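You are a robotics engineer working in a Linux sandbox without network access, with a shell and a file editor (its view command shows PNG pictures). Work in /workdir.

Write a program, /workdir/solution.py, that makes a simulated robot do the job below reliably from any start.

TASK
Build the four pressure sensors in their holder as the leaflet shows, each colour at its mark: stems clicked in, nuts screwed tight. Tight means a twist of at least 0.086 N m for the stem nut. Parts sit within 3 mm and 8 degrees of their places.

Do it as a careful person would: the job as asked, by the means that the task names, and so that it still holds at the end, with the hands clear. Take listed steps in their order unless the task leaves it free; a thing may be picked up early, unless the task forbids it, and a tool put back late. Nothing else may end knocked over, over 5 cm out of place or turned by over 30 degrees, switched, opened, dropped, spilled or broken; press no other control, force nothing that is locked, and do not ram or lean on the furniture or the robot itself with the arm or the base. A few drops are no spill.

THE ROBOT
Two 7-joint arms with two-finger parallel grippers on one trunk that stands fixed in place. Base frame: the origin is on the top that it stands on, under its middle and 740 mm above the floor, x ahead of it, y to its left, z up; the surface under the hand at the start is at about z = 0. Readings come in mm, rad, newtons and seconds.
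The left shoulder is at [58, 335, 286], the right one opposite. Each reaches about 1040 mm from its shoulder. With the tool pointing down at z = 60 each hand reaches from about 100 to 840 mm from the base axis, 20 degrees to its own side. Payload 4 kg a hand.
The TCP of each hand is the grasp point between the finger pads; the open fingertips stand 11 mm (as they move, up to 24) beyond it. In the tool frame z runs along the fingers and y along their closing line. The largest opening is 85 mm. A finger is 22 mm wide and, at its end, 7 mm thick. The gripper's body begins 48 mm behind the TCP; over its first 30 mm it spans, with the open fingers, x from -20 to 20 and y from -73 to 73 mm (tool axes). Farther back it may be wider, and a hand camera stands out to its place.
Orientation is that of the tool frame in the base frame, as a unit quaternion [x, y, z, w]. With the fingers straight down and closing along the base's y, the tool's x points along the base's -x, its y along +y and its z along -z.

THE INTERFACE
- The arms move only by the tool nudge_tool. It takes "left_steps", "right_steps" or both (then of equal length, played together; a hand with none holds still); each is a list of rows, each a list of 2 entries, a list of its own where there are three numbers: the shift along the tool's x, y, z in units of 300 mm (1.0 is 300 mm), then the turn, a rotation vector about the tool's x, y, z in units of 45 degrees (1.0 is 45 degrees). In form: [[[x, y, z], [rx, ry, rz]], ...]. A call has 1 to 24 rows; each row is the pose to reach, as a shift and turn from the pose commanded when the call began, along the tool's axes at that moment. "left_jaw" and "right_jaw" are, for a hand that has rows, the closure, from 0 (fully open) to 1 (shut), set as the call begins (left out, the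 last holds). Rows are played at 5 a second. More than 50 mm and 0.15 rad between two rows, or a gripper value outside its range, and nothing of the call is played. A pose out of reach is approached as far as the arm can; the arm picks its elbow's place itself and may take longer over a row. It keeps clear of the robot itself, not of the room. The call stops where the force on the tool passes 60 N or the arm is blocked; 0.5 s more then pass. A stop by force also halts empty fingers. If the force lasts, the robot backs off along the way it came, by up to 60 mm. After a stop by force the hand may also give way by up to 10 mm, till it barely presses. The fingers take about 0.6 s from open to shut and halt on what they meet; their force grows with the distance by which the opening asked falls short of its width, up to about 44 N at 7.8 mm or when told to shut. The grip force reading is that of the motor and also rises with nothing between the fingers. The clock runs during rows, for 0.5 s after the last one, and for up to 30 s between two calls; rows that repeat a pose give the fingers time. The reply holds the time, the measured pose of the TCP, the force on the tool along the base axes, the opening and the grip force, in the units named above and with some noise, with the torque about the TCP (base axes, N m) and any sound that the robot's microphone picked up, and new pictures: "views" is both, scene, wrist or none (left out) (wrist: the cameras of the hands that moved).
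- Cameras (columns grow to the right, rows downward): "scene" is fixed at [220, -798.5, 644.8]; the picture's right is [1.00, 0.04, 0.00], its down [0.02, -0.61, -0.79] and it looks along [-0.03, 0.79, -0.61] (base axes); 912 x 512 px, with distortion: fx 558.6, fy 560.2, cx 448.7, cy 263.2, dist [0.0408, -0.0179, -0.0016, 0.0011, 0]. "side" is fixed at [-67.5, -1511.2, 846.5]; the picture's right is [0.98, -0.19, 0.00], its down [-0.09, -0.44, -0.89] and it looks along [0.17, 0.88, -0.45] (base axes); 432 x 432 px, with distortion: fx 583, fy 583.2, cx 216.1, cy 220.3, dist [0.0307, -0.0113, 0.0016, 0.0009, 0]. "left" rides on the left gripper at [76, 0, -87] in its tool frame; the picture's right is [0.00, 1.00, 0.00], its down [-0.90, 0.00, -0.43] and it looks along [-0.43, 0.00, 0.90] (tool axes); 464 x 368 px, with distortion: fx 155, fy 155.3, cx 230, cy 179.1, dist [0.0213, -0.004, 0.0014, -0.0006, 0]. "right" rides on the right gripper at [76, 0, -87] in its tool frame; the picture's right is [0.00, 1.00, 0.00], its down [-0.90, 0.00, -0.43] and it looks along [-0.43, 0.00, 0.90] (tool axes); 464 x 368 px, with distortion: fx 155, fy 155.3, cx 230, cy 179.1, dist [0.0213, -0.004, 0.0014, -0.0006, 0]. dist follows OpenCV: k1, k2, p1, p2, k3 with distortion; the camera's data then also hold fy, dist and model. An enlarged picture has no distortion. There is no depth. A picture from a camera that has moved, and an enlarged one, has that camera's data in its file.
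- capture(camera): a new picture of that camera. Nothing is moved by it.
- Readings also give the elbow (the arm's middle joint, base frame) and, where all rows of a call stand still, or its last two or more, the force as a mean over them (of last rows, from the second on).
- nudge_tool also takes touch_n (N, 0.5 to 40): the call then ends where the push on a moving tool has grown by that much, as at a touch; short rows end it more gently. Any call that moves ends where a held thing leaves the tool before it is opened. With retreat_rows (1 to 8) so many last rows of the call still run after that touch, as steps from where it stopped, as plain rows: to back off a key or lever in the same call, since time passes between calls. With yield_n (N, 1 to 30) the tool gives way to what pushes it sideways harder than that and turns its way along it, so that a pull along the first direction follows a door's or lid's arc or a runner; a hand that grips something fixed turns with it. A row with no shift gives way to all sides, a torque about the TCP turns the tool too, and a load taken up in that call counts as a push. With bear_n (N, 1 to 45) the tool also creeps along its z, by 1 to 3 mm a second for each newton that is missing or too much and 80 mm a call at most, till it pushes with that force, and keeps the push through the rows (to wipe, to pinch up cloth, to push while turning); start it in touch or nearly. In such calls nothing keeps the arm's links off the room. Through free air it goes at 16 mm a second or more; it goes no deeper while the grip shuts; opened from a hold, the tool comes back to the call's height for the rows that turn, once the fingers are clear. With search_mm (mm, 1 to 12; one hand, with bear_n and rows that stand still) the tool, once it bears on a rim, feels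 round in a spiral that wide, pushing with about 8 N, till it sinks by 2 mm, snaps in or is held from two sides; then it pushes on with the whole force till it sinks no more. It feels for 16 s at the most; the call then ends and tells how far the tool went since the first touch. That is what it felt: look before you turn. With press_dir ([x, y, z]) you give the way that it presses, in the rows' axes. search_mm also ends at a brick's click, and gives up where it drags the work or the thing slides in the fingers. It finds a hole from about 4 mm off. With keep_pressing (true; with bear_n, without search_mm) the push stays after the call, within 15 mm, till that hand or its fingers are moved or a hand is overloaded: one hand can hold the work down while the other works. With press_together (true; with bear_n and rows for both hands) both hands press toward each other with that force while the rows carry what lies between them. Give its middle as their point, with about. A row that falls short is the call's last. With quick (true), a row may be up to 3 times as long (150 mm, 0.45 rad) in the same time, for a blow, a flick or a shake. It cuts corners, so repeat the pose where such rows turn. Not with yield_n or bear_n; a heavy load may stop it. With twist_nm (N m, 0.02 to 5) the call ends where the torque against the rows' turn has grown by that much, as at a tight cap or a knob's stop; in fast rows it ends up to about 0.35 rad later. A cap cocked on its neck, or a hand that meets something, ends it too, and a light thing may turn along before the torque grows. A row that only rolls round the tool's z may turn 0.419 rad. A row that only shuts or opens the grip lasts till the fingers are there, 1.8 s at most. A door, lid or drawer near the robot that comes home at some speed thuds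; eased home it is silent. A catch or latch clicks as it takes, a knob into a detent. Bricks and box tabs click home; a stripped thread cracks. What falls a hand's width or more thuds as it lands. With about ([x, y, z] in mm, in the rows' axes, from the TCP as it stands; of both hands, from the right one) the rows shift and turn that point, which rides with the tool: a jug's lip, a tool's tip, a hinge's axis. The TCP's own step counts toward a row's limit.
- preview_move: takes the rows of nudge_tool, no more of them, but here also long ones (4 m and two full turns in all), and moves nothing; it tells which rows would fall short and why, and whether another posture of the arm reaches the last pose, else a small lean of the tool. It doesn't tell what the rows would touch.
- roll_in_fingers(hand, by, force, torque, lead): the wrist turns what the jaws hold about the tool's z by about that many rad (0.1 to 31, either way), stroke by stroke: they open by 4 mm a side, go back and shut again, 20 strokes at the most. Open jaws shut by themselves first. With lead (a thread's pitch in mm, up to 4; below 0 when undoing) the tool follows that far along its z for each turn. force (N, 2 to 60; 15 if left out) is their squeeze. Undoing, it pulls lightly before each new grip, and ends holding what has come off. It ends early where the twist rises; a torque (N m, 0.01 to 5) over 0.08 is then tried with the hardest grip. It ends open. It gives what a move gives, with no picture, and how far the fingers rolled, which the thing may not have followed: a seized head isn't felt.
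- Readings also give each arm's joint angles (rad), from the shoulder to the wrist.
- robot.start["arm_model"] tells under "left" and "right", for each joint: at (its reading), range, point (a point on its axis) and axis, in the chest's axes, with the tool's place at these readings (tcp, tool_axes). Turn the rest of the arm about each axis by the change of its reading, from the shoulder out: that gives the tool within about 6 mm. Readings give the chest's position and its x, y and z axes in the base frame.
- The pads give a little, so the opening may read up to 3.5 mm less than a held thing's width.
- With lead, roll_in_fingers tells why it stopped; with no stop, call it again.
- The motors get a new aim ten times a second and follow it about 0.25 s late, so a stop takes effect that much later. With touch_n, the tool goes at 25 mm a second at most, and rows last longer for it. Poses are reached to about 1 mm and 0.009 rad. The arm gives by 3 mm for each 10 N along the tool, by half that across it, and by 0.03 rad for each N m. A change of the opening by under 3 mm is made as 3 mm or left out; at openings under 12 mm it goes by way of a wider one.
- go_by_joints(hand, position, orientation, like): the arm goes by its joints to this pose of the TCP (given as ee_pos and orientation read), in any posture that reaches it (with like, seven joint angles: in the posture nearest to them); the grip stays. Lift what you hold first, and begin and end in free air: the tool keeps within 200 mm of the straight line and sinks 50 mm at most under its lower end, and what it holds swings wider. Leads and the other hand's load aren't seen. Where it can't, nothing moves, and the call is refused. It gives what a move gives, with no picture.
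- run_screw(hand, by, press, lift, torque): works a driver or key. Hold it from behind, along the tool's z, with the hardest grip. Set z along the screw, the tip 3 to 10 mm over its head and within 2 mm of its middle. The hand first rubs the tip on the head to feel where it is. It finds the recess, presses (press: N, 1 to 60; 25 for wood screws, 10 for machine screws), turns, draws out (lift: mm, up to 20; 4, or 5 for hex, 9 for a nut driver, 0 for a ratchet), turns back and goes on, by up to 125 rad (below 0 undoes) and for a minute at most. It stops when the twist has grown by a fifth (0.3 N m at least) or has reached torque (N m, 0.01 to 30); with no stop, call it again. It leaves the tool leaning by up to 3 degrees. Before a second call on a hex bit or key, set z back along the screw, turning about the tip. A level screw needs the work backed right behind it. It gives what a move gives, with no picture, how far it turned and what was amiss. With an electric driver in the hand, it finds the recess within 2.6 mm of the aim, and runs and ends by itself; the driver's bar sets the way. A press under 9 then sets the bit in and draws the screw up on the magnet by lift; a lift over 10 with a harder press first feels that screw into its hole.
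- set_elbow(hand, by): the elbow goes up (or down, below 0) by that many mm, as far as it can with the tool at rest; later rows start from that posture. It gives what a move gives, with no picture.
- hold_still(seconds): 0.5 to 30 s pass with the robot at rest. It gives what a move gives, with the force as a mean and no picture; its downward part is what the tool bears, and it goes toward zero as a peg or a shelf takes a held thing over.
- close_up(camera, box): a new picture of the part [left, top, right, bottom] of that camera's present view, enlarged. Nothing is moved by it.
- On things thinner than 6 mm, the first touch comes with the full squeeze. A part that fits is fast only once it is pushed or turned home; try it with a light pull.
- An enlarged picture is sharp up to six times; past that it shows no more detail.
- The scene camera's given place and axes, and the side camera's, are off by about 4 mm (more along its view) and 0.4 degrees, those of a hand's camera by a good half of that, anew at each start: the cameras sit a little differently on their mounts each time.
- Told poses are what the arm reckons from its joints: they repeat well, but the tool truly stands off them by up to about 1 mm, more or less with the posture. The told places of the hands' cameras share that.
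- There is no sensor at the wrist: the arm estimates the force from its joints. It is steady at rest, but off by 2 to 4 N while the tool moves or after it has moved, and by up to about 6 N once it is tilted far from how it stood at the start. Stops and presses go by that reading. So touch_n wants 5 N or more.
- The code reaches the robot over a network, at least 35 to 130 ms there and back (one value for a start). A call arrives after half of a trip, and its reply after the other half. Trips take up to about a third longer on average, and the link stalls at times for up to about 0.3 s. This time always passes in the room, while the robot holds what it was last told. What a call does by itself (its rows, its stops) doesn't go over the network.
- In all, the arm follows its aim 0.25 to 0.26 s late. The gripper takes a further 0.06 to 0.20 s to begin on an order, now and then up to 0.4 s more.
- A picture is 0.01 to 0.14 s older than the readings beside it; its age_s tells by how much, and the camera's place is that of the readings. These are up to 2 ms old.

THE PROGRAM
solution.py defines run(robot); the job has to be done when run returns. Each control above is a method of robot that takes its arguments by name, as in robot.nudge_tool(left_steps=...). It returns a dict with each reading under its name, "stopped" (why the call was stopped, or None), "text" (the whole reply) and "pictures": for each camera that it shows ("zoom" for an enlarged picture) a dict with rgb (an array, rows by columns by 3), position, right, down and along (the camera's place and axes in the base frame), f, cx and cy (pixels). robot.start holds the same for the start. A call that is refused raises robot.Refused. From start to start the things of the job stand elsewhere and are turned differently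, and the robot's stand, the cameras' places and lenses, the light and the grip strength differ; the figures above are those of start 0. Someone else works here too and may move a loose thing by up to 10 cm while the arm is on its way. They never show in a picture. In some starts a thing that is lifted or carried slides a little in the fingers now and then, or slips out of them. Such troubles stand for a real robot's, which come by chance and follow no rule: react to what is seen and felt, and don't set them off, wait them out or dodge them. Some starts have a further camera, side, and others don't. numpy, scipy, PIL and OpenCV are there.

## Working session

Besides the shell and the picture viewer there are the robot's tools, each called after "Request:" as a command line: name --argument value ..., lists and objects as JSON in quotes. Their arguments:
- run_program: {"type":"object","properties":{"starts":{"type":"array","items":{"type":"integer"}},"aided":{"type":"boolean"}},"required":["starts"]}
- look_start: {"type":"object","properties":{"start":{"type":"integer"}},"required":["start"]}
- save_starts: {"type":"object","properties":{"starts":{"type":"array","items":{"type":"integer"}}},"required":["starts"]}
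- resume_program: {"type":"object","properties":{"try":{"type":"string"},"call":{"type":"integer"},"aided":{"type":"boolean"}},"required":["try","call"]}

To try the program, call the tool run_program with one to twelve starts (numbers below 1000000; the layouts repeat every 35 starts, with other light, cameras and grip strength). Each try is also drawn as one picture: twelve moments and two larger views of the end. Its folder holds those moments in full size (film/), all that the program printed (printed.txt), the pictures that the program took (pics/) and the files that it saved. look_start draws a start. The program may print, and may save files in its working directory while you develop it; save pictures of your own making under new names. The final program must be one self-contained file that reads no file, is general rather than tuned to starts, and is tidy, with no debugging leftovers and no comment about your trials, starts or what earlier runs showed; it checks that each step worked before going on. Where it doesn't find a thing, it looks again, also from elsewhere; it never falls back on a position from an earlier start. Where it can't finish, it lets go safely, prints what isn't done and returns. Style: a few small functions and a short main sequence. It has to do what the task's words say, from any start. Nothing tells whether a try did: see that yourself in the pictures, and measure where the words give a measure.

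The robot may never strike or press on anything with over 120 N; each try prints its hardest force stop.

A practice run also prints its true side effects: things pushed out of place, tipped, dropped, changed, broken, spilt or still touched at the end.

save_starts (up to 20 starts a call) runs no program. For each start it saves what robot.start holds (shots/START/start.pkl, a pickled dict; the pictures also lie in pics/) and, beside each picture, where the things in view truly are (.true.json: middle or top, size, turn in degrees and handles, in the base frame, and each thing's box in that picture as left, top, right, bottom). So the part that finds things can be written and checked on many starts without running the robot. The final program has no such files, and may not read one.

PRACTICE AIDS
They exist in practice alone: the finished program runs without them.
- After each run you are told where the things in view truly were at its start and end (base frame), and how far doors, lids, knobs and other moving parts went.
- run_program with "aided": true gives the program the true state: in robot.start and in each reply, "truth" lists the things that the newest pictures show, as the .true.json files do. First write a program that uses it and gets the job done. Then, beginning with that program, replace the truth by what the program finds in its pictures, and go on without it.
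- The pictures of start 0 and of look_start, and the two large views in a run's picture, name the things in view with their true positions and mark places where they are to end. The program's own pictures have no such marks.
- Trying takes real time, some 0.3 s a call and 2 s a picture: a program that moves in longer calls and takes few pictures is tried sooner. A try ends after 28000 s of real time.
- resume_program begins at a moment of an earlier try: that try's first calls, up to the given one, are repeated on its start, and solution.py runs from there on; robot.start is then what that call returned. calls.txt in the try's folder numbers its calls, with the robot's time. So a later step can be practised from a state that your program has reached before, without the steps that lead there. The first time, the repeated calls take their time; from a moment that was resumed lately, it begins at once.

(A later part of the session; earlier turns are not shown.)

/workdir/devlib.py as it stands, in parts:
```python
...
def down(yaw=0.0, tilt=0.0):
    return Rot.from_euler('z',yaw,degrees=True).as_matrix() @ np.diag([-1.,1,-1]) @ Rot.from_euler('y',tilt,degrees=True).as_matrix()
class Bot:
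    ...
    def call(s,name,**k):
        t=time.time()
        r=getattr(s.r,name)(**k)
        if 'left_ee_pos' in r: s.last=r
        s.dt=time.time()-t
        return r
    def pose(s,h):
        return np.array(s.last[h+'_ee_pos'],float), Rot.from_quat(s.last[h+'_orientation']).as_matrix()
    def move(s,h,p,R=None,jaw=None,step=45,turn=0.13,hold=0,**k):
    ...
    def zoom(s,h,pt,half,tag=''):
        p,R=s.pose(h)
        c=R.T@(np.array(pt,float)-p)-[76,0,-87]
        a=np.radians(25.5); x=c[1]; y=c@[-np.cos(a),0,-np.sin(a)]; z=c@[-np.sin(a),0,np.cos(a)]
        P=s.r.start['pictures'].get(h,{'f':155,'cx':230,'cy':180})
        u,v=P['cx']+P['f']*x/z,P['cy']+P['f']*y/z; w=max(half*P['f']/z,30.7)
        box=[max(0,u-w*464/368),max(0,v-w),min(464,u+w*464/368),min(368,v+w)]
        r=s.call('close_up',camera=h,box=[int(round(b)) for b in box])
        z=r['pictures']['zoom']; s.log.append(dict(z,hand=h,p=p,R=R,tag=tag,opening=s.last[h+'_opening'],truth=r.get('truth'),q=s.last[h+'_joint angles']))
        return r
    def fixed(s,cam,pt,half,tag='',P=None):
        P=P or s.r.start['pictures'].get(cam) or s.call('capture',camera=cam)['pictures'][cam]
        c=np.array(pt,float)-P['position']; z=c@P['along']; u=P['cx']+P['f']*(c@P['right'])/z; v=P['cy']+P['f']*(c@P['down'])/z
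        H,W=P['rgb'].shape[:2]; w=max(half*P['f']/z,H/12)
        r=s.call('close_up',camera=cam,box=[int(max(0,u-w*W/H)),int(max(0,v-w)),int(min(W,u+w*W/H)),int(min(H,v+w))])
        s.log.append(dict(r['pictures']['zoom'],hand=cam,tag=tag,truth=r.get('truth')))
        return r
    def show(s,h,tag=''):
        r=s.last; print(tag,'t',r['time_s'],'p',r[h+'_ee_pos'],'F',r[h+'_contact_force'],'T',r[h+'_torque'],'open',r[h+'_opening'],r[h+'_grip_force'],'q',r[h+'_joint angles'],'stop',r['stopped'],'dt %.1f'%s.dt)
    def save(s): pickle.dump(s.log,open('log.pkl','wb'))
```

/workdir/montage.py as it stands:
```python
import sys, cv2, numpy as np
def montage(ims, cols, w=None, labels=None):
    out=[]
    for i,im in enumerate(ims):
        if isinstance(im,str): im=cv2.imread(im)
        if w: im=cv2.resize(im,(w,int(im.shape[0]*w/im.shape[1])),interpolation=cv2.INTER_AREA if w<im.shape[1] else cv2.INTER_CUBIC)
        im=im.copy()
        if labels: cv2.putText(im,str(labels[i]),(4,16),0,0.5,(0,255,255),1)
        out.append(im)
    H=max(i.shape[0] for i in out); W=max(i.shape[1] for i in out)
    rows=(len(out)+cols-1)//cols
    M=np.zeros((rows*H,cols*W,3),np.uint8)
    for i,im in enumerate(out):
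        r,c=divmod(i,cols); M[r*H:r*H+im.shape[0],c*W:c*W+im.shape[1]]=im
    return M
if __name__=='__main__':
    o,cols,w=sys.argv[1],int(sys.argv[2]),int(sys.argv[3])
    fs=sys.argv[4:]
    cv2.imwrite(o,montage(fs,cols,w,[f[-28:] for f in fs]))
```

View /workdir/tmp/m1.png

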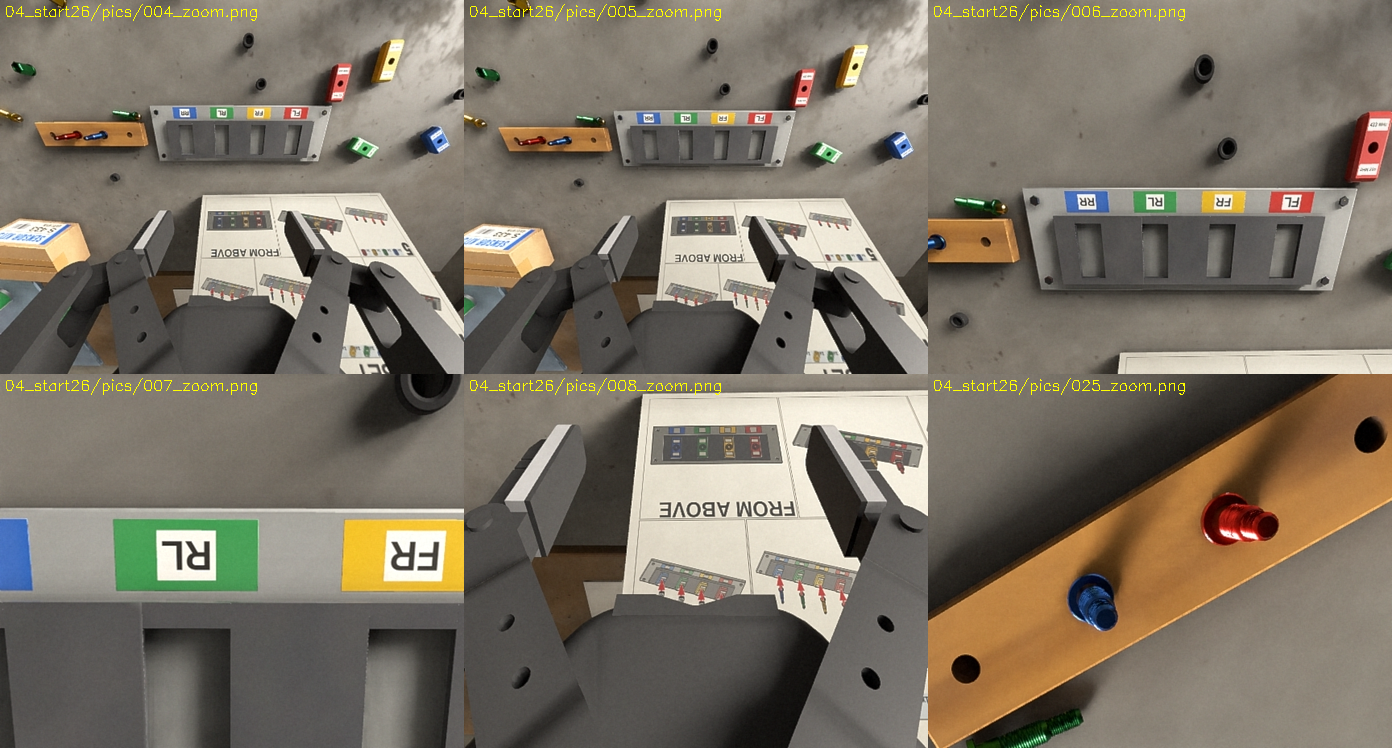

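View /workdir/runs/004_start26/film.png

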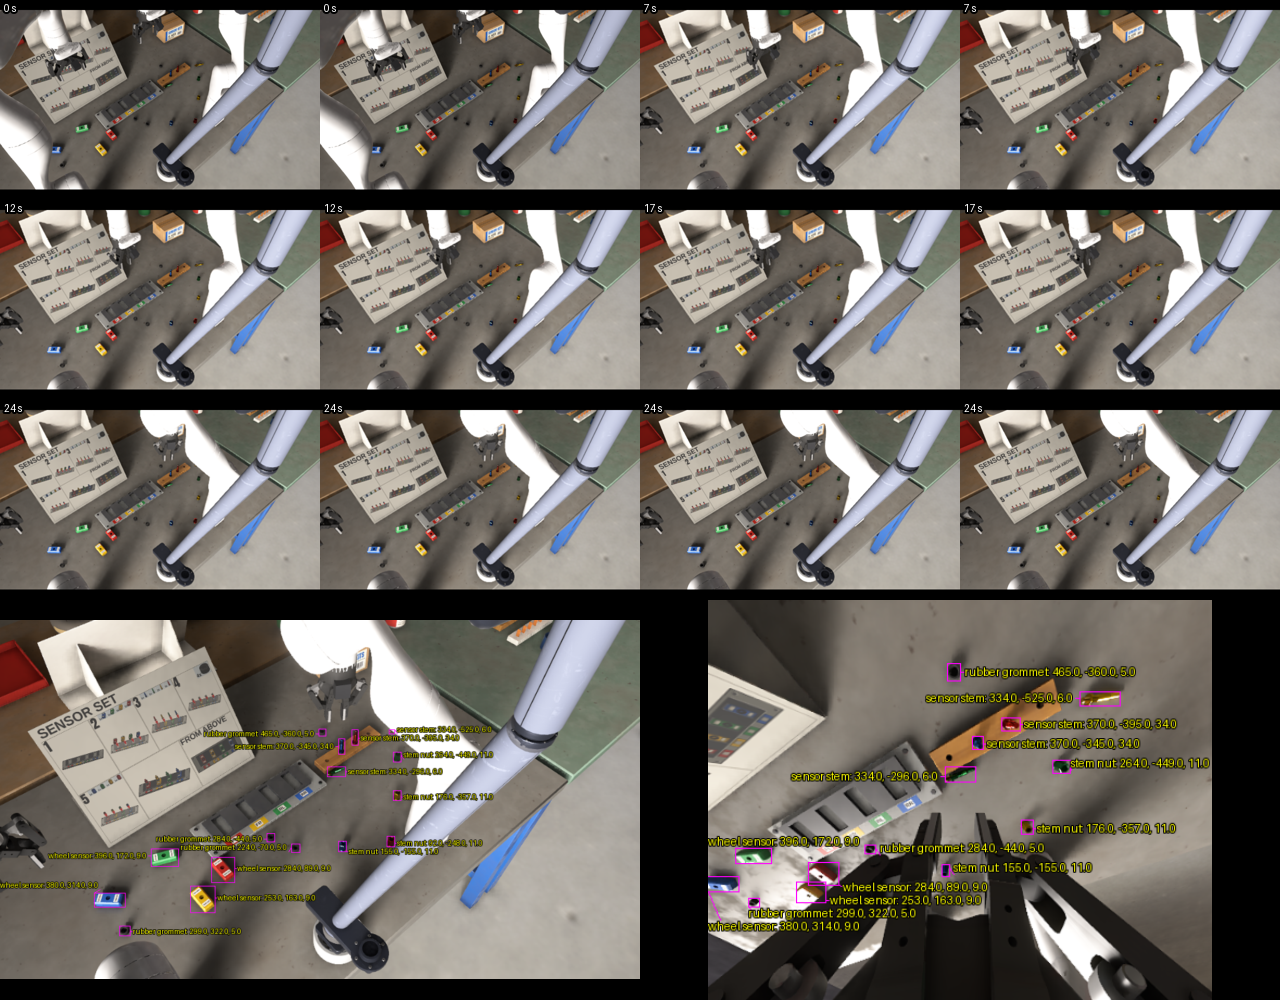

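```bash
cd /workdir; cat >> devlib.py <<'E'
CAM=np.array([76.,0,-87])
def over(b,h,pt,yaw,height,tilt=0,off=(0,0)):
    R=down(yaw,tilt); p=np.array([pt[0]+off[0],pt[1]+off[1],height])-R@CAM
    r=b.move(h,p,R,hold=1); b.show(h,'over')
E
cat > exp.py <<'E'
def run(robot):
    b=Bot(robot); h='right'
    b.move('left',[300,400,330])
    b.move(h,[400,-100,300])
    for yaw,off,H in [(0,(-40,0),330),(0,(-60,-90),220),(0,(-60,90),220),(90,(0,0),260),(180,(20,0),260),(180,(40,-100),220),(180,(40,100),220)]:
        over(b,h,[360,-100],yaw,H,off=off)
        b.zoom(h,[360,-100,10],170,'holder')
        for y in [-199,-133,-67,-1]:
            try: b.zoom(h,[355,y,10],60,'pocket')
            except Exception as e: print(e)
    for name,pt in [('grommet',[284,-44,5]),('sensor',[284,89,10]),('stemlie',[334,-296,6]),('stemlie',[334,-525,6]),('nut',[264,-449,15])]:
        over(b,h,pt,180,170); b.zoom(h,pt,20 if name in('grommet','nut') else 36,name)
    # side views
    over(b,h,[370,-395],0,260,off=(-60,0))
    b.move(h,[400,-420,150],down(0,0))
    b.save()
    b.move(h,[380,-60,250],down(90,-60)); b.show(h)
    b.move('left',[380,160,330],down(0,0));b.show('left')
    b.fixed('scene',[380,-100,280],130,'gripper')
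    b.fixed('scene',[380,160,400],130,'gripper')
    b.fixed('side',[380,160,400],130,'gripper')
    b.fixed('scene',[0,0,100],160,'pole')
    b.fixed('side',[0,0,100],260,'pole')
    b.fixed('scene',[600,0,120],260,'leaflet')
    b.fixed('side',[600,0,120],360,'leaflet')
    b.save()
E
cat devlib.py exp.py > solution.py
```

```text
(no output)
```

Request:
run_program --starts '[26]' --aided true

```text
start 26: the program crashed; ended at 24 s after 50 calls; force stops 0; side effects: none; picture: runs/005_start26/film.png
truly, at the start (base frame, mm): wheel sensor middle [284.0, 89.0, 9.0], turned -89.0 degrees; rubber grommet middle [299.0, 322.0, 5.0], turned 91.0 degrees; wheel sensor middle [253.0, 163.0, 9.0], turned -87.0 degrees; rubber grommet middle [284.0, -44.0, 5.0], turned 95.0 degrees; wheel sensor middle [396.0, 172.0, 9.0], turned 157.0 degrees; rubber grommet middle [224.0, -70.0, 5.0], turned 91.0 degrees; wheel sensor middle [380.0, 314.0, 9.0], turned -42.0 degrees; rubber grommet middle [465.0, -360.0, 5.0], turned -49.0 degrees; sensor stem middle [370.0, -395.0, 34.0], turned -90.0 degrees; stem nut middle [92.0, -248.0, 11.0], turned -145.0 degrees; sensor stem middle [334.0, -525.0, 6.0], turned -42.0 degrees; stem nut middle [176.0, -357.0, 11.0], turned -133.0 degrees; sensor stem middle [334.0, -296.0, 6.0], turned -28.0 degrees; stem nut middle [264.0, -449.0, 11.0], turned 96.0 degrees; sensor stem middle [370.0, -345.0, 34.0], turned -90.0 degrees; stem nut middle [155.0, -155.0, 11.0], turned -59.0 degrees
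truly, at the end (base frame, mm): wheel sensor middle [284.0, 89.0, 9.0], turned -89.0 degrees; rubber grommet middle [299.0, 322.0, 5.0], turned 91.0 degrees; wheel sensor middle [253.0, 163.0, 9.0], turned -87.0 degrees; rubber grommet middle [284.0, -44.0, 5.0], turned 95.0 degrees; wheel sensor middle [396.0, 172.0, 9.0], turned 157.0 degrees; rubber grommet middle [224.0, -70.0, 5.0], turned 91.0 degrees; wheel sensor middle [380.0, 314.0, 9.0], turned -42.0 degrees; rubber grommet middle [465.0, -360.0, 5.0], turned -49.0 degrees; sensor stem middle [370.0, -395.0, 34.0], turned -90.0 degrees; stem nut middle [92.0, -248.0, 11.0], turned -145.0 degrees; sensor stem middle [334.0, -525.0, 6.0], turned -42.0 degrees; stem nut middle [176.0, -357.0, 11.0], turned -133.0 degrees; sensor stem middle [334.0, -296.0, 6.0], turned -28.0 degrees; stem nut middle [264.0, -449.0, 11.0], turned 96.0 degrees; sensor stem middle [370.0, -345.0, 34.0], turned -90.0 degrees; stem nut middle [155.0, -155.0, 11.0], turned -59.0 degrees
over t 7.4 p [396.6, -100.5, 243.8] F [-3.2, 4.1, -1.3] T [-0.75, -0.53, -0.09] open 85.3 0.0 q [-0.066, 0.457, -0.955, 1.696, 0.396, 1.192, 2.154] stop None dt 1.0
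over t 9.4 p [374.6, -190.5, 133.0] F [-2.7, 2.4, -2.6] T [-0.29, -0.36, 0.0] open 85.3 0.2 q [-0.234, 0.499, -0.876, 2.075, 0.531, 0.805, 2.176] stop None dt 0.8
over t 11.9 p [376.0, -9.1, 131.7] F [-3.8, 2.1, -1.5] T [-0.19, -0.54, -0.1] open 85.3 0.1 q [0.291, 0.681, -0.785, 1.731, 0.565, 0.976, 1.845] stop None dt 0.9
over t 15.9 p [360.6, -24.5, 173.0] F [-1.0, 0.8, -1.3] T [0.03, -0.26, -0.24] open 85.3 0.1 q [0.033, 0.908, -1.417, 1.751, 0.934, 1.342, 3.058] stop None dt 1.6
over t 17.9 p [343.1, -44.6, 172.7] F [-1.2, 2.2, -0.5] T [-0.32, -0.13, 0.0] open 85.3 0.1 q [0.138, 1.475, -2.103, 1.847, 1.316, 2.047, 3.054] stop None dt 0.8
over t 19.1 p [342.6, -45.2, 172.9] F [-1.2, 0.2, -1.3] T [0.03, -0.09, -0.12] open 85.3 0.1 q [0.138, 1.473, -2.103, 1.848, 1.314, 2.047, 3.06] stop None dt 0.4
over t 20.6 p [340.9, -45.3, 171.8] F [-1.6, 0.1, -1.1] T [-0.04, -0.11, -0.19] open 85.3 0.0 q [0.14, 1.475, -2.103, 1.854, 1.314, 2.046, 3.063] stop None dt 0.4
over t 21.8 p [338.2, -45.6, 170.5] F [-1.3, 0.7, -1.3] T [-0.05, -0.15, 0.08] open 85.3 0.1 q [0.141, 1.475, -2.101, 1.862, 1.311, 2.044, 3.061] stop None dt 0.3
over t 22.7 p [335.6, -43.8, 169.8] F [-1.7, -0.3, 0.0] T [0.12, -0.3, 0.13] open 85.3 0.0 q [0.148, 1.475, -2.1, 1.864, 1.311, 2.04, 3.063] stop None dt 0.4
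over t 23.6 p [333.4, -47.6, 168.1] F [-2.7, 1.3, -1.8] T [-0.06, -0.16, -0.18] open 85.3 0.0 q [0.143, 1.475, -2.1, 1.89, 1.311, 2.039, 3.061] stop None dt 0.3
Traceback (most recent call last):
  File "solution.py", line 62, in run
    over(b,h,pt,180,170); b.zoom(h,pt,20 if name in('grommet','nut') else 36,name)
                          ~~~~~~^^^^^^^^^^^^^^^^^^^^^^^^^^^^^^^^^^^^^^^^^^^^^^^^^^
  File "solution.py", line 34, in zoom
    r=s.call('close_up',camera=h,box=[int(round(b)) for b in box])
  File "solution.py", line 10, in call
    r=getattr(s.r,name)(**k)
Refused: -15 is not a number from 0 to 368
```

```bash
cd /workdir; mkdir -p src; cat > src/a_geom.py <<'E'
import numpy as np
import cv2
from scipy.spatial.transform import Rotation as Rot

UP = np.array([0.0, 0.0, 1.0])


def unit(v):
    v = np.asarray(v, float)
    return v / np.maximum(np.linalg.norm(v, axis=-1, keepdims=True), 1e-9)


def wrap(angle, period=2 * np.pi):
    return (angle + period / 2) % period - period / 2


def turn(axis, angle):
    """Rotation matrix about a unit axis; a stack of them for an array of angles."""
    k = np.cross(np.eye(3), axis)
    angle = np.asarray(angle, float)[..., None, None]
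    return np.eye(3) + np.sin(angle) * k + (1 - np.cos(angle)) * (k @ k)


def frame(rotation=np.eye(3), origin=(0, 0, 0)):
    rotation, origin = np.asarray(rotation, float), np.asarray(origin, float)
    out = np.zeros(np.broadcast_shapes(rotation.shape[:-2], origin.shape[:-1]) + (4, 4))
    out[..., :3, :3], out[..., :3, 3], out[..., 3, 3] = rotation, origin, 1
    return out


class Chain:
    """Forward and inverse kinematics of one arm, for stacks of postures and poses."""

    def __init__(self, model, chest):
        self.axes = unit(np.array(model["axis"]) @ chest[:3, :3].T)
        self.points = np.array(model["point"]) @ chest[:3, :3].T + chest[:3, 3]
        self.tool = chest @ frame(Rot.from_matrix(np.transpose(model["tool_axes"])).as_matrix(), model["tcp"])
        self.limits = np.array(model["range"])
        self.tool, self.points, self.axes = self.forward(-np.array(model["at"]))

    def forward(self, q):
        """The tool's pose, and a point on and the direction of each joint's axis."""
        at, points, axes = frame(origin=np.zeros(q.shape[:-1] + (3,))), [], []
        for i, (point, axis) in enumerate(zip(self.points, self.axes)):
            points.append(at[..., :3, :3] @ point + at[..., :3, 3])
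            axes.append(at[..., :3, :3] @ axis)
            rotation = turn(axis, q[..., i])
            at = at @ frame(rotation, point - rotation @ point)
        return at @ self.tool, np.stack(points, -2), np.stack(axes, -2)

    def slack(self, q):
        return np.minimum(q - self.limits[:, 0], self.limits[:, 1] - q)

    def guess(self, poses, swivel):
        """Closed form for the arm without its small link offsets; swivel 0 has the elbow on top."""
        heights, signs = self.points[:, 2], np.sign(self.axes[:, 2] + self.axes[:, 1])
        upper, fore = heights[3] - heights[1], heights[5] - heights[3]
        wrist = poses[:, :3, 3] - (self.tool[2, 3] - heights[5]) * poses[:, :3, 2] - self.points[1]
        span = np.clip(np.linalg.norm(wrist, axis=1, keepdims=True), upper - fore + 5, upper + fore - 5)
        ahead = unit(wrist)
        aside = unit(np.cross(UP, ahead))
        along = (upper ** 2 - fore ** 2 + span ** 2) / (2 * span)
        out = np.cos(swivel) * np.cross(ahead, aside) + np.sin(swivel) * aside
        elbow = along * ahead + np.sqrt(upper ** 2 - along ** 2) * out
        first, second, hinge = unit(elbow), unit(span * ahead - elbow), np.cross(out, ahead)
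        shoulder = np.stack([np.cross(hinge, first), hinge, first], -1)
        hand = np.stack([np.cross(hinge, second), hinge, second], -2) @ poses[:, :3, :3] @ self.tool[:3, :3].T

        def zyz(m):
            return [np.arctan2(m[:, 1, 2], m[:, 0, 2]), np.arccos(np.clip(m[:, 2, 2], -1, 1)),
                    np.arctan2(m[:, 2, 1], -m[:, 2, 0])]

        return np.stack(zyz(shoulder) + [np.arccos(np.sum(first * second, 1))] + zyz(hand), -1) * signs

    def refine(self, poses, q, rounds=5):
        """The postures nearest to q that reach the poses, and which of them do."""
        for _ in range(rounds):
            tool, points, axes = self.forward(q)
            twist = np.cross(tool[:, :3, :3], poses[:, :3, :3], axis=1).sum(2) / 2
            miss = np.concatenate([poses[:, :3, 3] - tool[:, :3, 3], 300 * twist], 1)
            rates = np.concatenate([np.cross(axes, tool[:, None, :3, 3] - points), 300 * axes], 2)
            step = rates @ np.linalg.solve(rates.transpose(0, 2, 1) @ rates + 20 * np.eye(6), miss[..., None])
            q = q + np.clip(step[..., 0], -0.3, 0.3)
        return q, np.linalg.norm(miss, axis=1) < 1
E
python3 - <<'E'
import sys,pickle,time; sys.path.insert(0,'/workdir/src')
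from a_geom import *
np.set_printoptions(precision=3,suppress=True,linewidth=150)
for s in [0,2]:
  d=pickle.load(open(f'/workdir/shots/{s}/start.pkl','rb'))
  print(d['chest position'],d['chest axes'])
  for h in ['left','right']:
    c=Chain(d['arm_model'][h],frame(np.transpose(d['chest axes']),d['chest position']))
    if s==0: print(c.points,c.axes,c.tool)
    q=np.array(d[h+'_joint angles']); T=c.forward(q)[0]; print(T[:3,3],d[h+'_ee_pos'])
    g=c.guess(T[None],0.0); print(q,g,c.refine(T[None],g))
d=pickle.load(open(f'/workdir/shots/26/start.pkl','rb'));c=Chain(d['arm_model']['right'],frame(np.transpose(d['chest axes']),d['chest position']))
print(c.forward(np.array([-1.951, -0.646, -1.428, 2.107, -0.682, 1.227, 0.304]))[0])
t=time.time(); TT=np.repeat(T[None],2000,0); c.refine(TT,c.guess(TT,0.0)); print(time.time()-t)
E
```

```text
[-0.0, 0.0, 285.9] [[1.0, -0.0004, 0.0], [0.0004, 1.0, 0.0], [0.0, 0.0, 1.0]]
[[  60.132  329.976  157.6  ]
 [  60.086  335.352  285.9  ]
 [  60.105  341.745  496.313]
 [  60.143  335.402  706.725]
 [  60.142  329.018  915.144]
 [  60.178  328.825 1021.142]
 [  60.251  328.651 1188.542]] [[ 0.  0. -1.]
 [ 0.  1.  0.]
 [-0. -0.  1.]
 [ 0.  1. -0.]
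 [ 0.  0.  1.]
 [ 0.  1. -0.]
 [ 0.  0.  1.]] [[  -1.      -0.       0.      60.273]
 [   0.      -1.       0.     328.618]
 [   0.       0.       1.    1330.642]
 [   0.       0.       0.       1.   ]]
[479.785 255.208 290.22 ] [479.7, 255.6, 290.1]
[-0.312  0.38  -0.695  1.538  0.248  1.312  2.731] [[ 0.188  0.302  0.     1.553 -0.     1.286  2.955]] (array([[ 0.175,  0.299,  0.004,  1.556, -0.002,  1.285,  2.971]]), array([ True]))
[[  59.868 -330.024  157.6  ]
 [  59.92  -335.36   285.9  ]
 [  59.896 -341.795  496.268]
 [  59.847 -335.356  706.668]
 [  59.853 -328.995  915.099]
 [  59.816 -328.89  1021.04 ]
 [  59.826 -328.735 1188.44 ]] [[ 0.  0.  1.]
 [ 0.  1.  0.]
 [ 0. -0. -1.]
 [ 0.  1.  0.]
 [ 0.  0. -1.]
 [ 0.  1.  0.]
 [ 0. -0. -1.]] [[  -1.      -0.      -0.      59.772]
 [   0.      -1.       0.    -328.818]
 [  -0.       0.       1.    1330.54 ]
 [   0.       0.       0.       1.   ]]
[450.818 -90.892 245.411] [450.8, -90.7, 244.7]
[ 0.216  0.457 -0.499  1.534  0.229  1.208  2.389] [[ 0.56   0.413 -0.     1.538  0.001  1.19   2.582]] (array([[0.548, 0.406, 0.002, 1.547, 0.   , 1.187, 2.596]]), array([ True]))
[0.2, 0.1, 285.8] [[1.0, -0.0002, 0.0], [0.0002, 1.0, 0.0], [0.0, 0.0, 1.0]]
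[479.962 256.73  310.748] [479.7, 256.2, 311.3]
[-0.487  0.461 -1.021  1.48   0.396  1.422  2.592] [[0.188 0.29  0.    1.501 0.003 1.351 2.951]] (array([[0.175, 0.288, 0.004, 1.504, 0.002, 1.351, 2.967]]), array([ True]))
[ 496.184 -223.377  273.596] [495.5, -223.2, 273.4]
[-0.422  0.592 -1.112  1.497  0.536  1.381  2.421] [[ 0.251  0.364 -0.     1.517  0.     1.257  2.89 ]] (array([[ 0.239,  0.361,  0.003,  1.522, -0.001,  1.255,  2.907]]), array([ True]))
[[   0.868   -0.497    0.     350.107]
 [  -0.497   -0.868   -0.004 -300.17 ]
 [   0.002    0.003   -1.     199.533]
 [   0.       0.       0.       1.   ]]
0.028404712677001953
```

```bash
cd /workdir; cat >> devlib.py <<'E'
def chain(b,h):
    d=b.r.start if 'arm_model' in b.r.start else pickle.load(open('/workdir/shots/0/start.pkl','rb'))
    return Chain(d['arm_model'][h],frame(np.transpose(d['chest axes']),d['chest position']))
def goto(b,h,p,R,sw=None):
    c=chain(b,h); T=frame(R,p)[None]; best=None
    for s in ([0,0.3,-0.3,0.6,-0.6] if sw is None else [sw]):
        g=c.guess(T,s)
        for flip in (0,1):
            g2=g.copy()
            if flip: g2[:,4]=wrap(g2[:,4]+np.pi); g2[:,6]=wrap(g2[:,6]+np.pi); g2[:,5]*=-1
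            q,ok=c.refine(T,g2); sc=min(c.slack(q).min(),0.3)-0.2*abs(s)-0.1*flip
            if ok[0] and (best is None or sc>best[0]): best=(sc,q[0])
    r=b.call('go_by_joints',hand=h,position=list(map(float,p)),orientation=list(Rot.from_matrix(R).as_quat()),like=list(map(float,best[1])))
    b.show(h,'goto %s like %s'%(np.round(p,1),np.round(best[1],3)))
    b.call('hold_still',seconds=1.0); print('   settled',b.pose(h)[0]-p, Rot.from_matrix(R.T@b.pose(h)[1]).as_rotvec().round(4))
def over(b,h,pt,yaw,height,tilt=0,off=(0,0)):
    R=down(yaw,tilt); p=np.array([pt[0]+off[0],pt[1]+off[1],height])-R@CAM
    goto(b,h,p,R)
E
cat > exp.py <<'E'
def run(robot):
    b=Bot(robot); h='right'
    b.move('left',[300,400,330])
    b.move(h,[400,-100,300])
    for yaw,off,H in [(0,(-40,0),330),(0,(-60,-90),220),(0,(-60,90),220),(-90,(0,0),300),(180,(20,0),300),(180,(40,-100),220),(180,(40,100),220),(90,(0,0),300)]:
        over(b,h,[360,-100],yaw,H,off=off)
        b.zoom(h,[360,-100,10],170,'holder')
        for y in [-199,-133,-67,-1]:
            try: b.zoom(h,[355,y,10],60,'pocket')
            except Exception as e: print(e)
    for name,pt in [('grommet',[284,-44,5]),('sensor',[284,89,10]),('stemlie',[334,-296,6]),('stemlie',[334,-525,6]),('nut',[264,-449,15])]:
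        over(b,h,pt,-30,230); p,R=b.pose(h); b.move(h,p-[0,0,70],hold=5); b.zoom(h,pt,20 if name in('grommet','nut') else 36,name); b.move(h,p)
    b.save()
    # side views
    goto(b,h,[380,-420,150],down(-30,0))
    b.move(h,[390,-430,75],down(-10,40),hold=5); b.show(h); b.zoom(h,[370,-395,40],28,'stemside')
    b.move(h,[380,-420,150],down(-30,0))
    goto(b,h,[380,-160,300],down(90,70))
    goto(b,'left',[380,160,260],down(0,0))
    b.zoom(h,[380,160,380],160,'gripper'); b.zoom(h,[380,160,280],60,'gripper')
    b.move('left',[380,160,260],jaw=0.85,hold=3); b.zoom(h,[380,160,280],60,'gripper')
    goto(b,'left',[380,160,260],down(90,0))
    b.zoom(h,[380,160,380],160,'gripper'); b.zoom(h,[380,160,290],70,'gripper')
    b.move('left',[380,160,260],jaw=0.5,hold=3); b.zoom(h,[380,160,290],70,'gripper')
    b.fixed('scene',[0,0,100],160,'pole')
    b.fixed('side',[0,0,100],260,'pole')
    b.fixed('scene',[600,0,120],260,'leaflet')
    b.fixed('side',[600,0,120],360,'leaflet')
    b.save()
E
cat src/a_geom.py devlib.py exp.py > solution.py; python3 -c "
import solution as s; print(s.down(0,40)); print(s.down(90,70))"
```

```text
[[-0.76604444  0.         -0.64278761]
 [ 0.          1.          0.        ]
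 [ 0.64278761  0.         -0.76604444]]
[[-7.59437276e-17 -1.00000000e+00 -2.08653677e-16]
 [-3.42020143e-01  2.22044605e-16 -9.39692621e-01]
 [ 9.39692621e-01  0.00000000e+00 -3.42020143e-01]]
```

```bash
cd /workdir; python3 - <<'E'
s=open('exp.py').read()
s=s.replace("""    goto(b,h,[380,-420,150],down(-30,0))
    b.move(h,[390,-430,75],down(-10,40),hold=5); b.show(h); b.zoom(h,[370,-395,40],28,'stemside')
    b.move(h,[380,-420,150],down(-30,0))
    goto(b,h,[380,-160,300],down(90,70))
""","""    goto(b,h,[385,-360,220],down(-75,-50))
    b.move(h,[385,-360,90],hold=5); b.show(h); b.zoom(h,[370,-345,40],28,'stemside'); b.zoom(h,[264,-449,10],20,'nutside'); b.zoom(h,[465,-360,5],20,'gromside')
    b.move(h,[385,-360,220])
    goto(b,h,[380,-60,300],down(-90,80))
""")
open('exp.py','w').write(s)
E
cat src/a_geom.py devlib.py exp.py > solution.py
```

```text
(no output)
```

Request:
run_program --starts '[26]' --aided true

```text
start 26: the program ran to its end; ended at 154 s after 108 calls; force stops 0; side effects: none; picture: runs/006_start26/film.png
truly, at the start (base frame, mm): wheel sensor middle [284.0, 89.0, 9.0], turned -89.0 degrees; rubber grommet middle [299.0, 322.0, 5.0], turned 91.0 degrees; wheel sensor middle [253.0, 163.0, 9.0], turned -87.0 degrees; rubber grommet middle [284.0, -44.0, 5.0], turned 95.0 degrees; wheel sensor middle [396.0, 172.0, 9.0], turned 157.0 degrees; rubber grommet middle [224.0, -70.0, 5.0], turned 91.0 degrees; wheel sensor middle [380.0, 314.0, 9.0], turned -42.0 degrees; rubber grommet middle [465.0, -360.0, 5.0], turned -49.0 degrees; sensor stem middle [370.0, -395.0, 34.0], turned -90.0 degrees; stem nut middle [92.0, -248.0, 11.0], turned -145.0 degrees; sensor stem middle [334.0, -525.0, 6.0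], turned -42.0 degrees; stem nut middle [176.0, -357.0, 11.0], turned -133.0 degrees; sensor stem middle [334.0, -296.0, 6.0], turned -28.0 degrees; stem nut middle [264.0, -449.0, 11.0], turned 96.0 degrees; sensor stem middle [370.0, -345.0, 34.0], turned -90.0 degrees; stem nut middle [155.0, -155.0, 11.0], turned -59.0 degrees
truly, at the end (base frame, mm): wheel sensor middle [284.0, 89.0, 9.0], turned -89.0 degrees; rubber grommet middle [299.0, 322.0, 5.0], turned 91.0 degrees; wheel sensor middle [253.0, 163.0, 9.0], turned -87.0 degrees; rubber grommet middle [284.0, -44.0, 5.0], turned 95.0 degrees; wheel sensor middle [396.0, 172.0, 9.0], turned 157.0 degrees; rubber grommet middle [224.0, -70.0, 5.0], turned 91.0 degrees; wheel sensor middle [380.0, 314.0, 9.0], turned -42.0 degrees; rubber grommet middle [465.0, -360.0, 5.0], turned -49.0 degrees; sensor stem middle [370.0, -395.0, 34.0], turned -90.0 degrees; stem nut middle [92.0, -248.0, 11.0], turned -145.0 degrees; sensor stem middle [334.0, -525.0, 6.0], turned -42.0 degrees; stem nut middle [176.0, -357.0, 11.0], turned -133.0 degrees; sensor stem middle [334.0, -296.0, 6.0], turned -28.0 degrees; stem nut middle [264.0, -449.0, 11.0], turned 96.0 degrees; sensor stem middle [370.0, -345.0, 34.0], turned -90.0 degrees; stem nut middle [155.0, -155.0, 11.0], turned -59.0 degrees
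, -0.03] open 85.3 0.0 q [0.942, 0.567, 0.037, 1.644, -0.023, 0.93, 1.716] stop None dt 0.8
   settled [0.38206931 0.1        0.1       ] [-0.0025 -0.0014  0.0047]
goto [ 399.8 -334.   143. ] like [-1.400e-02  3.130e-01  3.000e-03  2.096e+00 -1.000e-03  7.330e-01
  2.636e+00] t 77.7 p [399.7, -334.1, 143.0] F [-2.7, 1.1, -2.4] T [0.06, -0.28, -0.13] open 85.3 0.0 q [-0.009, 0.311, 0.014, 2.098, -0.01, 0.731, 2.642] stop None dt 1.7
   settled [ 0.18206931  0.2        -0.1       ] [-0.0019  0.0005  0.0047]
goto [ 399.8 -563.   143. ] like [-0.169  0.489  0.612  1.888 -0.359  0.876 -2.706] t 98.5 p [400.1, -562.9, 143.0] F [-1.9, 2.2, -2.3] T [-0.21, -0.21, 0.16] open 85.3 0.1 q [-0.155, 0.497, 0.637, 1.885, -0.379, 0.887, -2.683] stop None dt 7.7
   settled [0.28206931 0.1        0.        ] [-0.0033  0.003  -0.0036]
goto [ 329.8 -487.   143. ] like [ 0.157  0.331  0.868  2.198 -0.368  0.759 -2.709] t 104.9 p [329.5, -486.8, 143.0] F [-2.9, 1.8, -0.9] T [-0.13, -0.41, -0.06] open 85.3 0.0 q [0.171, 0.333, 0.89, 2.203, -0.384, 0.759, -2.688] stop None dt 0.8
   settled [-0.31793069 -0.1         0.        ] [-0.0014  0.0024 -0.0016]
goto [ 385 -360  220] like [0.648 0.37  0.006 2.169 0.87  1.192 0.603] t 119.8 p [384.9, -359.4, 220.4] F [-4.2, 2.0, 0.3] T [-0.25, -0.5, 0.05] open 85.3 0.0 q [0.614, 0.372, -0.038, 2.166, 0.876, 1.208, 0.597] stop None dt 4.8
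   settled [-0.1  0.5  0.4] [-0.0003 -0.0006 -0.0042]
 t 123.6 p [385.2, -361.0, 89.9] F [-3.4, 2.5, -0.6] T [-0.19, -0.36, 0.13] open 85.3 0.1 q [0.667, 0.731, 0.035, 2.253, 1.066, 0.922, 0.201] stop None dt 1.1
goto [380 -60 300] like [-0.107  0.531  0.007  2.259 -1.406  1.449  2.789] t 132.7 p [379.3, -59.9, 300.2] F [-3.5, 3.5, -4.3] T [0.73, -0.13, -0.01] open 85.3 0.2 q [-0.117, 0.529, -0.009, 2.257, -1.403, 1.44, 2.789] stop None dt 3.5
   settled [-0.8  0.1  0.3] [ 0.0036 -0.0017 -0.0043]
goto [380 160 260] like [ 4.890e-01  1.820e-01  5.000e-03  1.816e+00 -1.000e-03  1.144e+00
  2.658e+00] t 141.1 p [379.8, 160.2, 259.7] F [0.3, -0.3, 0.4] T [0.08, 0.11, -0.15] open 85.3 0.0 q [0.454, 0.185, -0.035, 1.813, 0.005, 1.147, 2.655] stop None dt 3.5
   settled [-0.1  0.2 -0.3] [0.    0.006 0.002]
goto [380 160 260] like [ 4.890e-01  1.820e-01  5.000e-03  1.816e+00 -1.000e-03  1.144e+00
  1.087e+00] t 150.2 p [380.3, 160.0, 259.9] F [-0.1, -1.3, -1.1] T [0.22, -0.08, 0.1] open 13.0 0.1 q [0.538, 0.182, 0.063, 1.817, -0.01, 1.143, 1.098] stop None dt 2.8
   settled [0.3 0.  0. ] [ 0.0014 -0.0014 -0.    ]
```

```bash
cd /workdir; cat > showlog.py <<'E'
import sys,pickle,cv2,glob
from montage import montage
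d=sorted(glob.glob('runs/%s*'%sys.argv[1]))[-1]
L=pickle.load(open(d+'/log.pkl','rb'))
sel=eval(sys.argv[2]) if len(sys.argv)>2 else range(len(L))
sel=[i for i in sel if i<len(L)]
cols=int(sys.argv[3]) if len(sys.argv)>3 else 4
w=int(sys.argv[4]) if len(sys.argv)>4 else 464
print(d,len(L))
cv2.imwrite('tmp/m1.png',montage([L[i]['rgb'][...,::-1] for i in sel],cols,w,['%d %s'%(i,L[i]['tag']) for i in sel]))
E
python3 showlog.py 006 "range(40,60)"
```

```text
runs/006_start26 58
```

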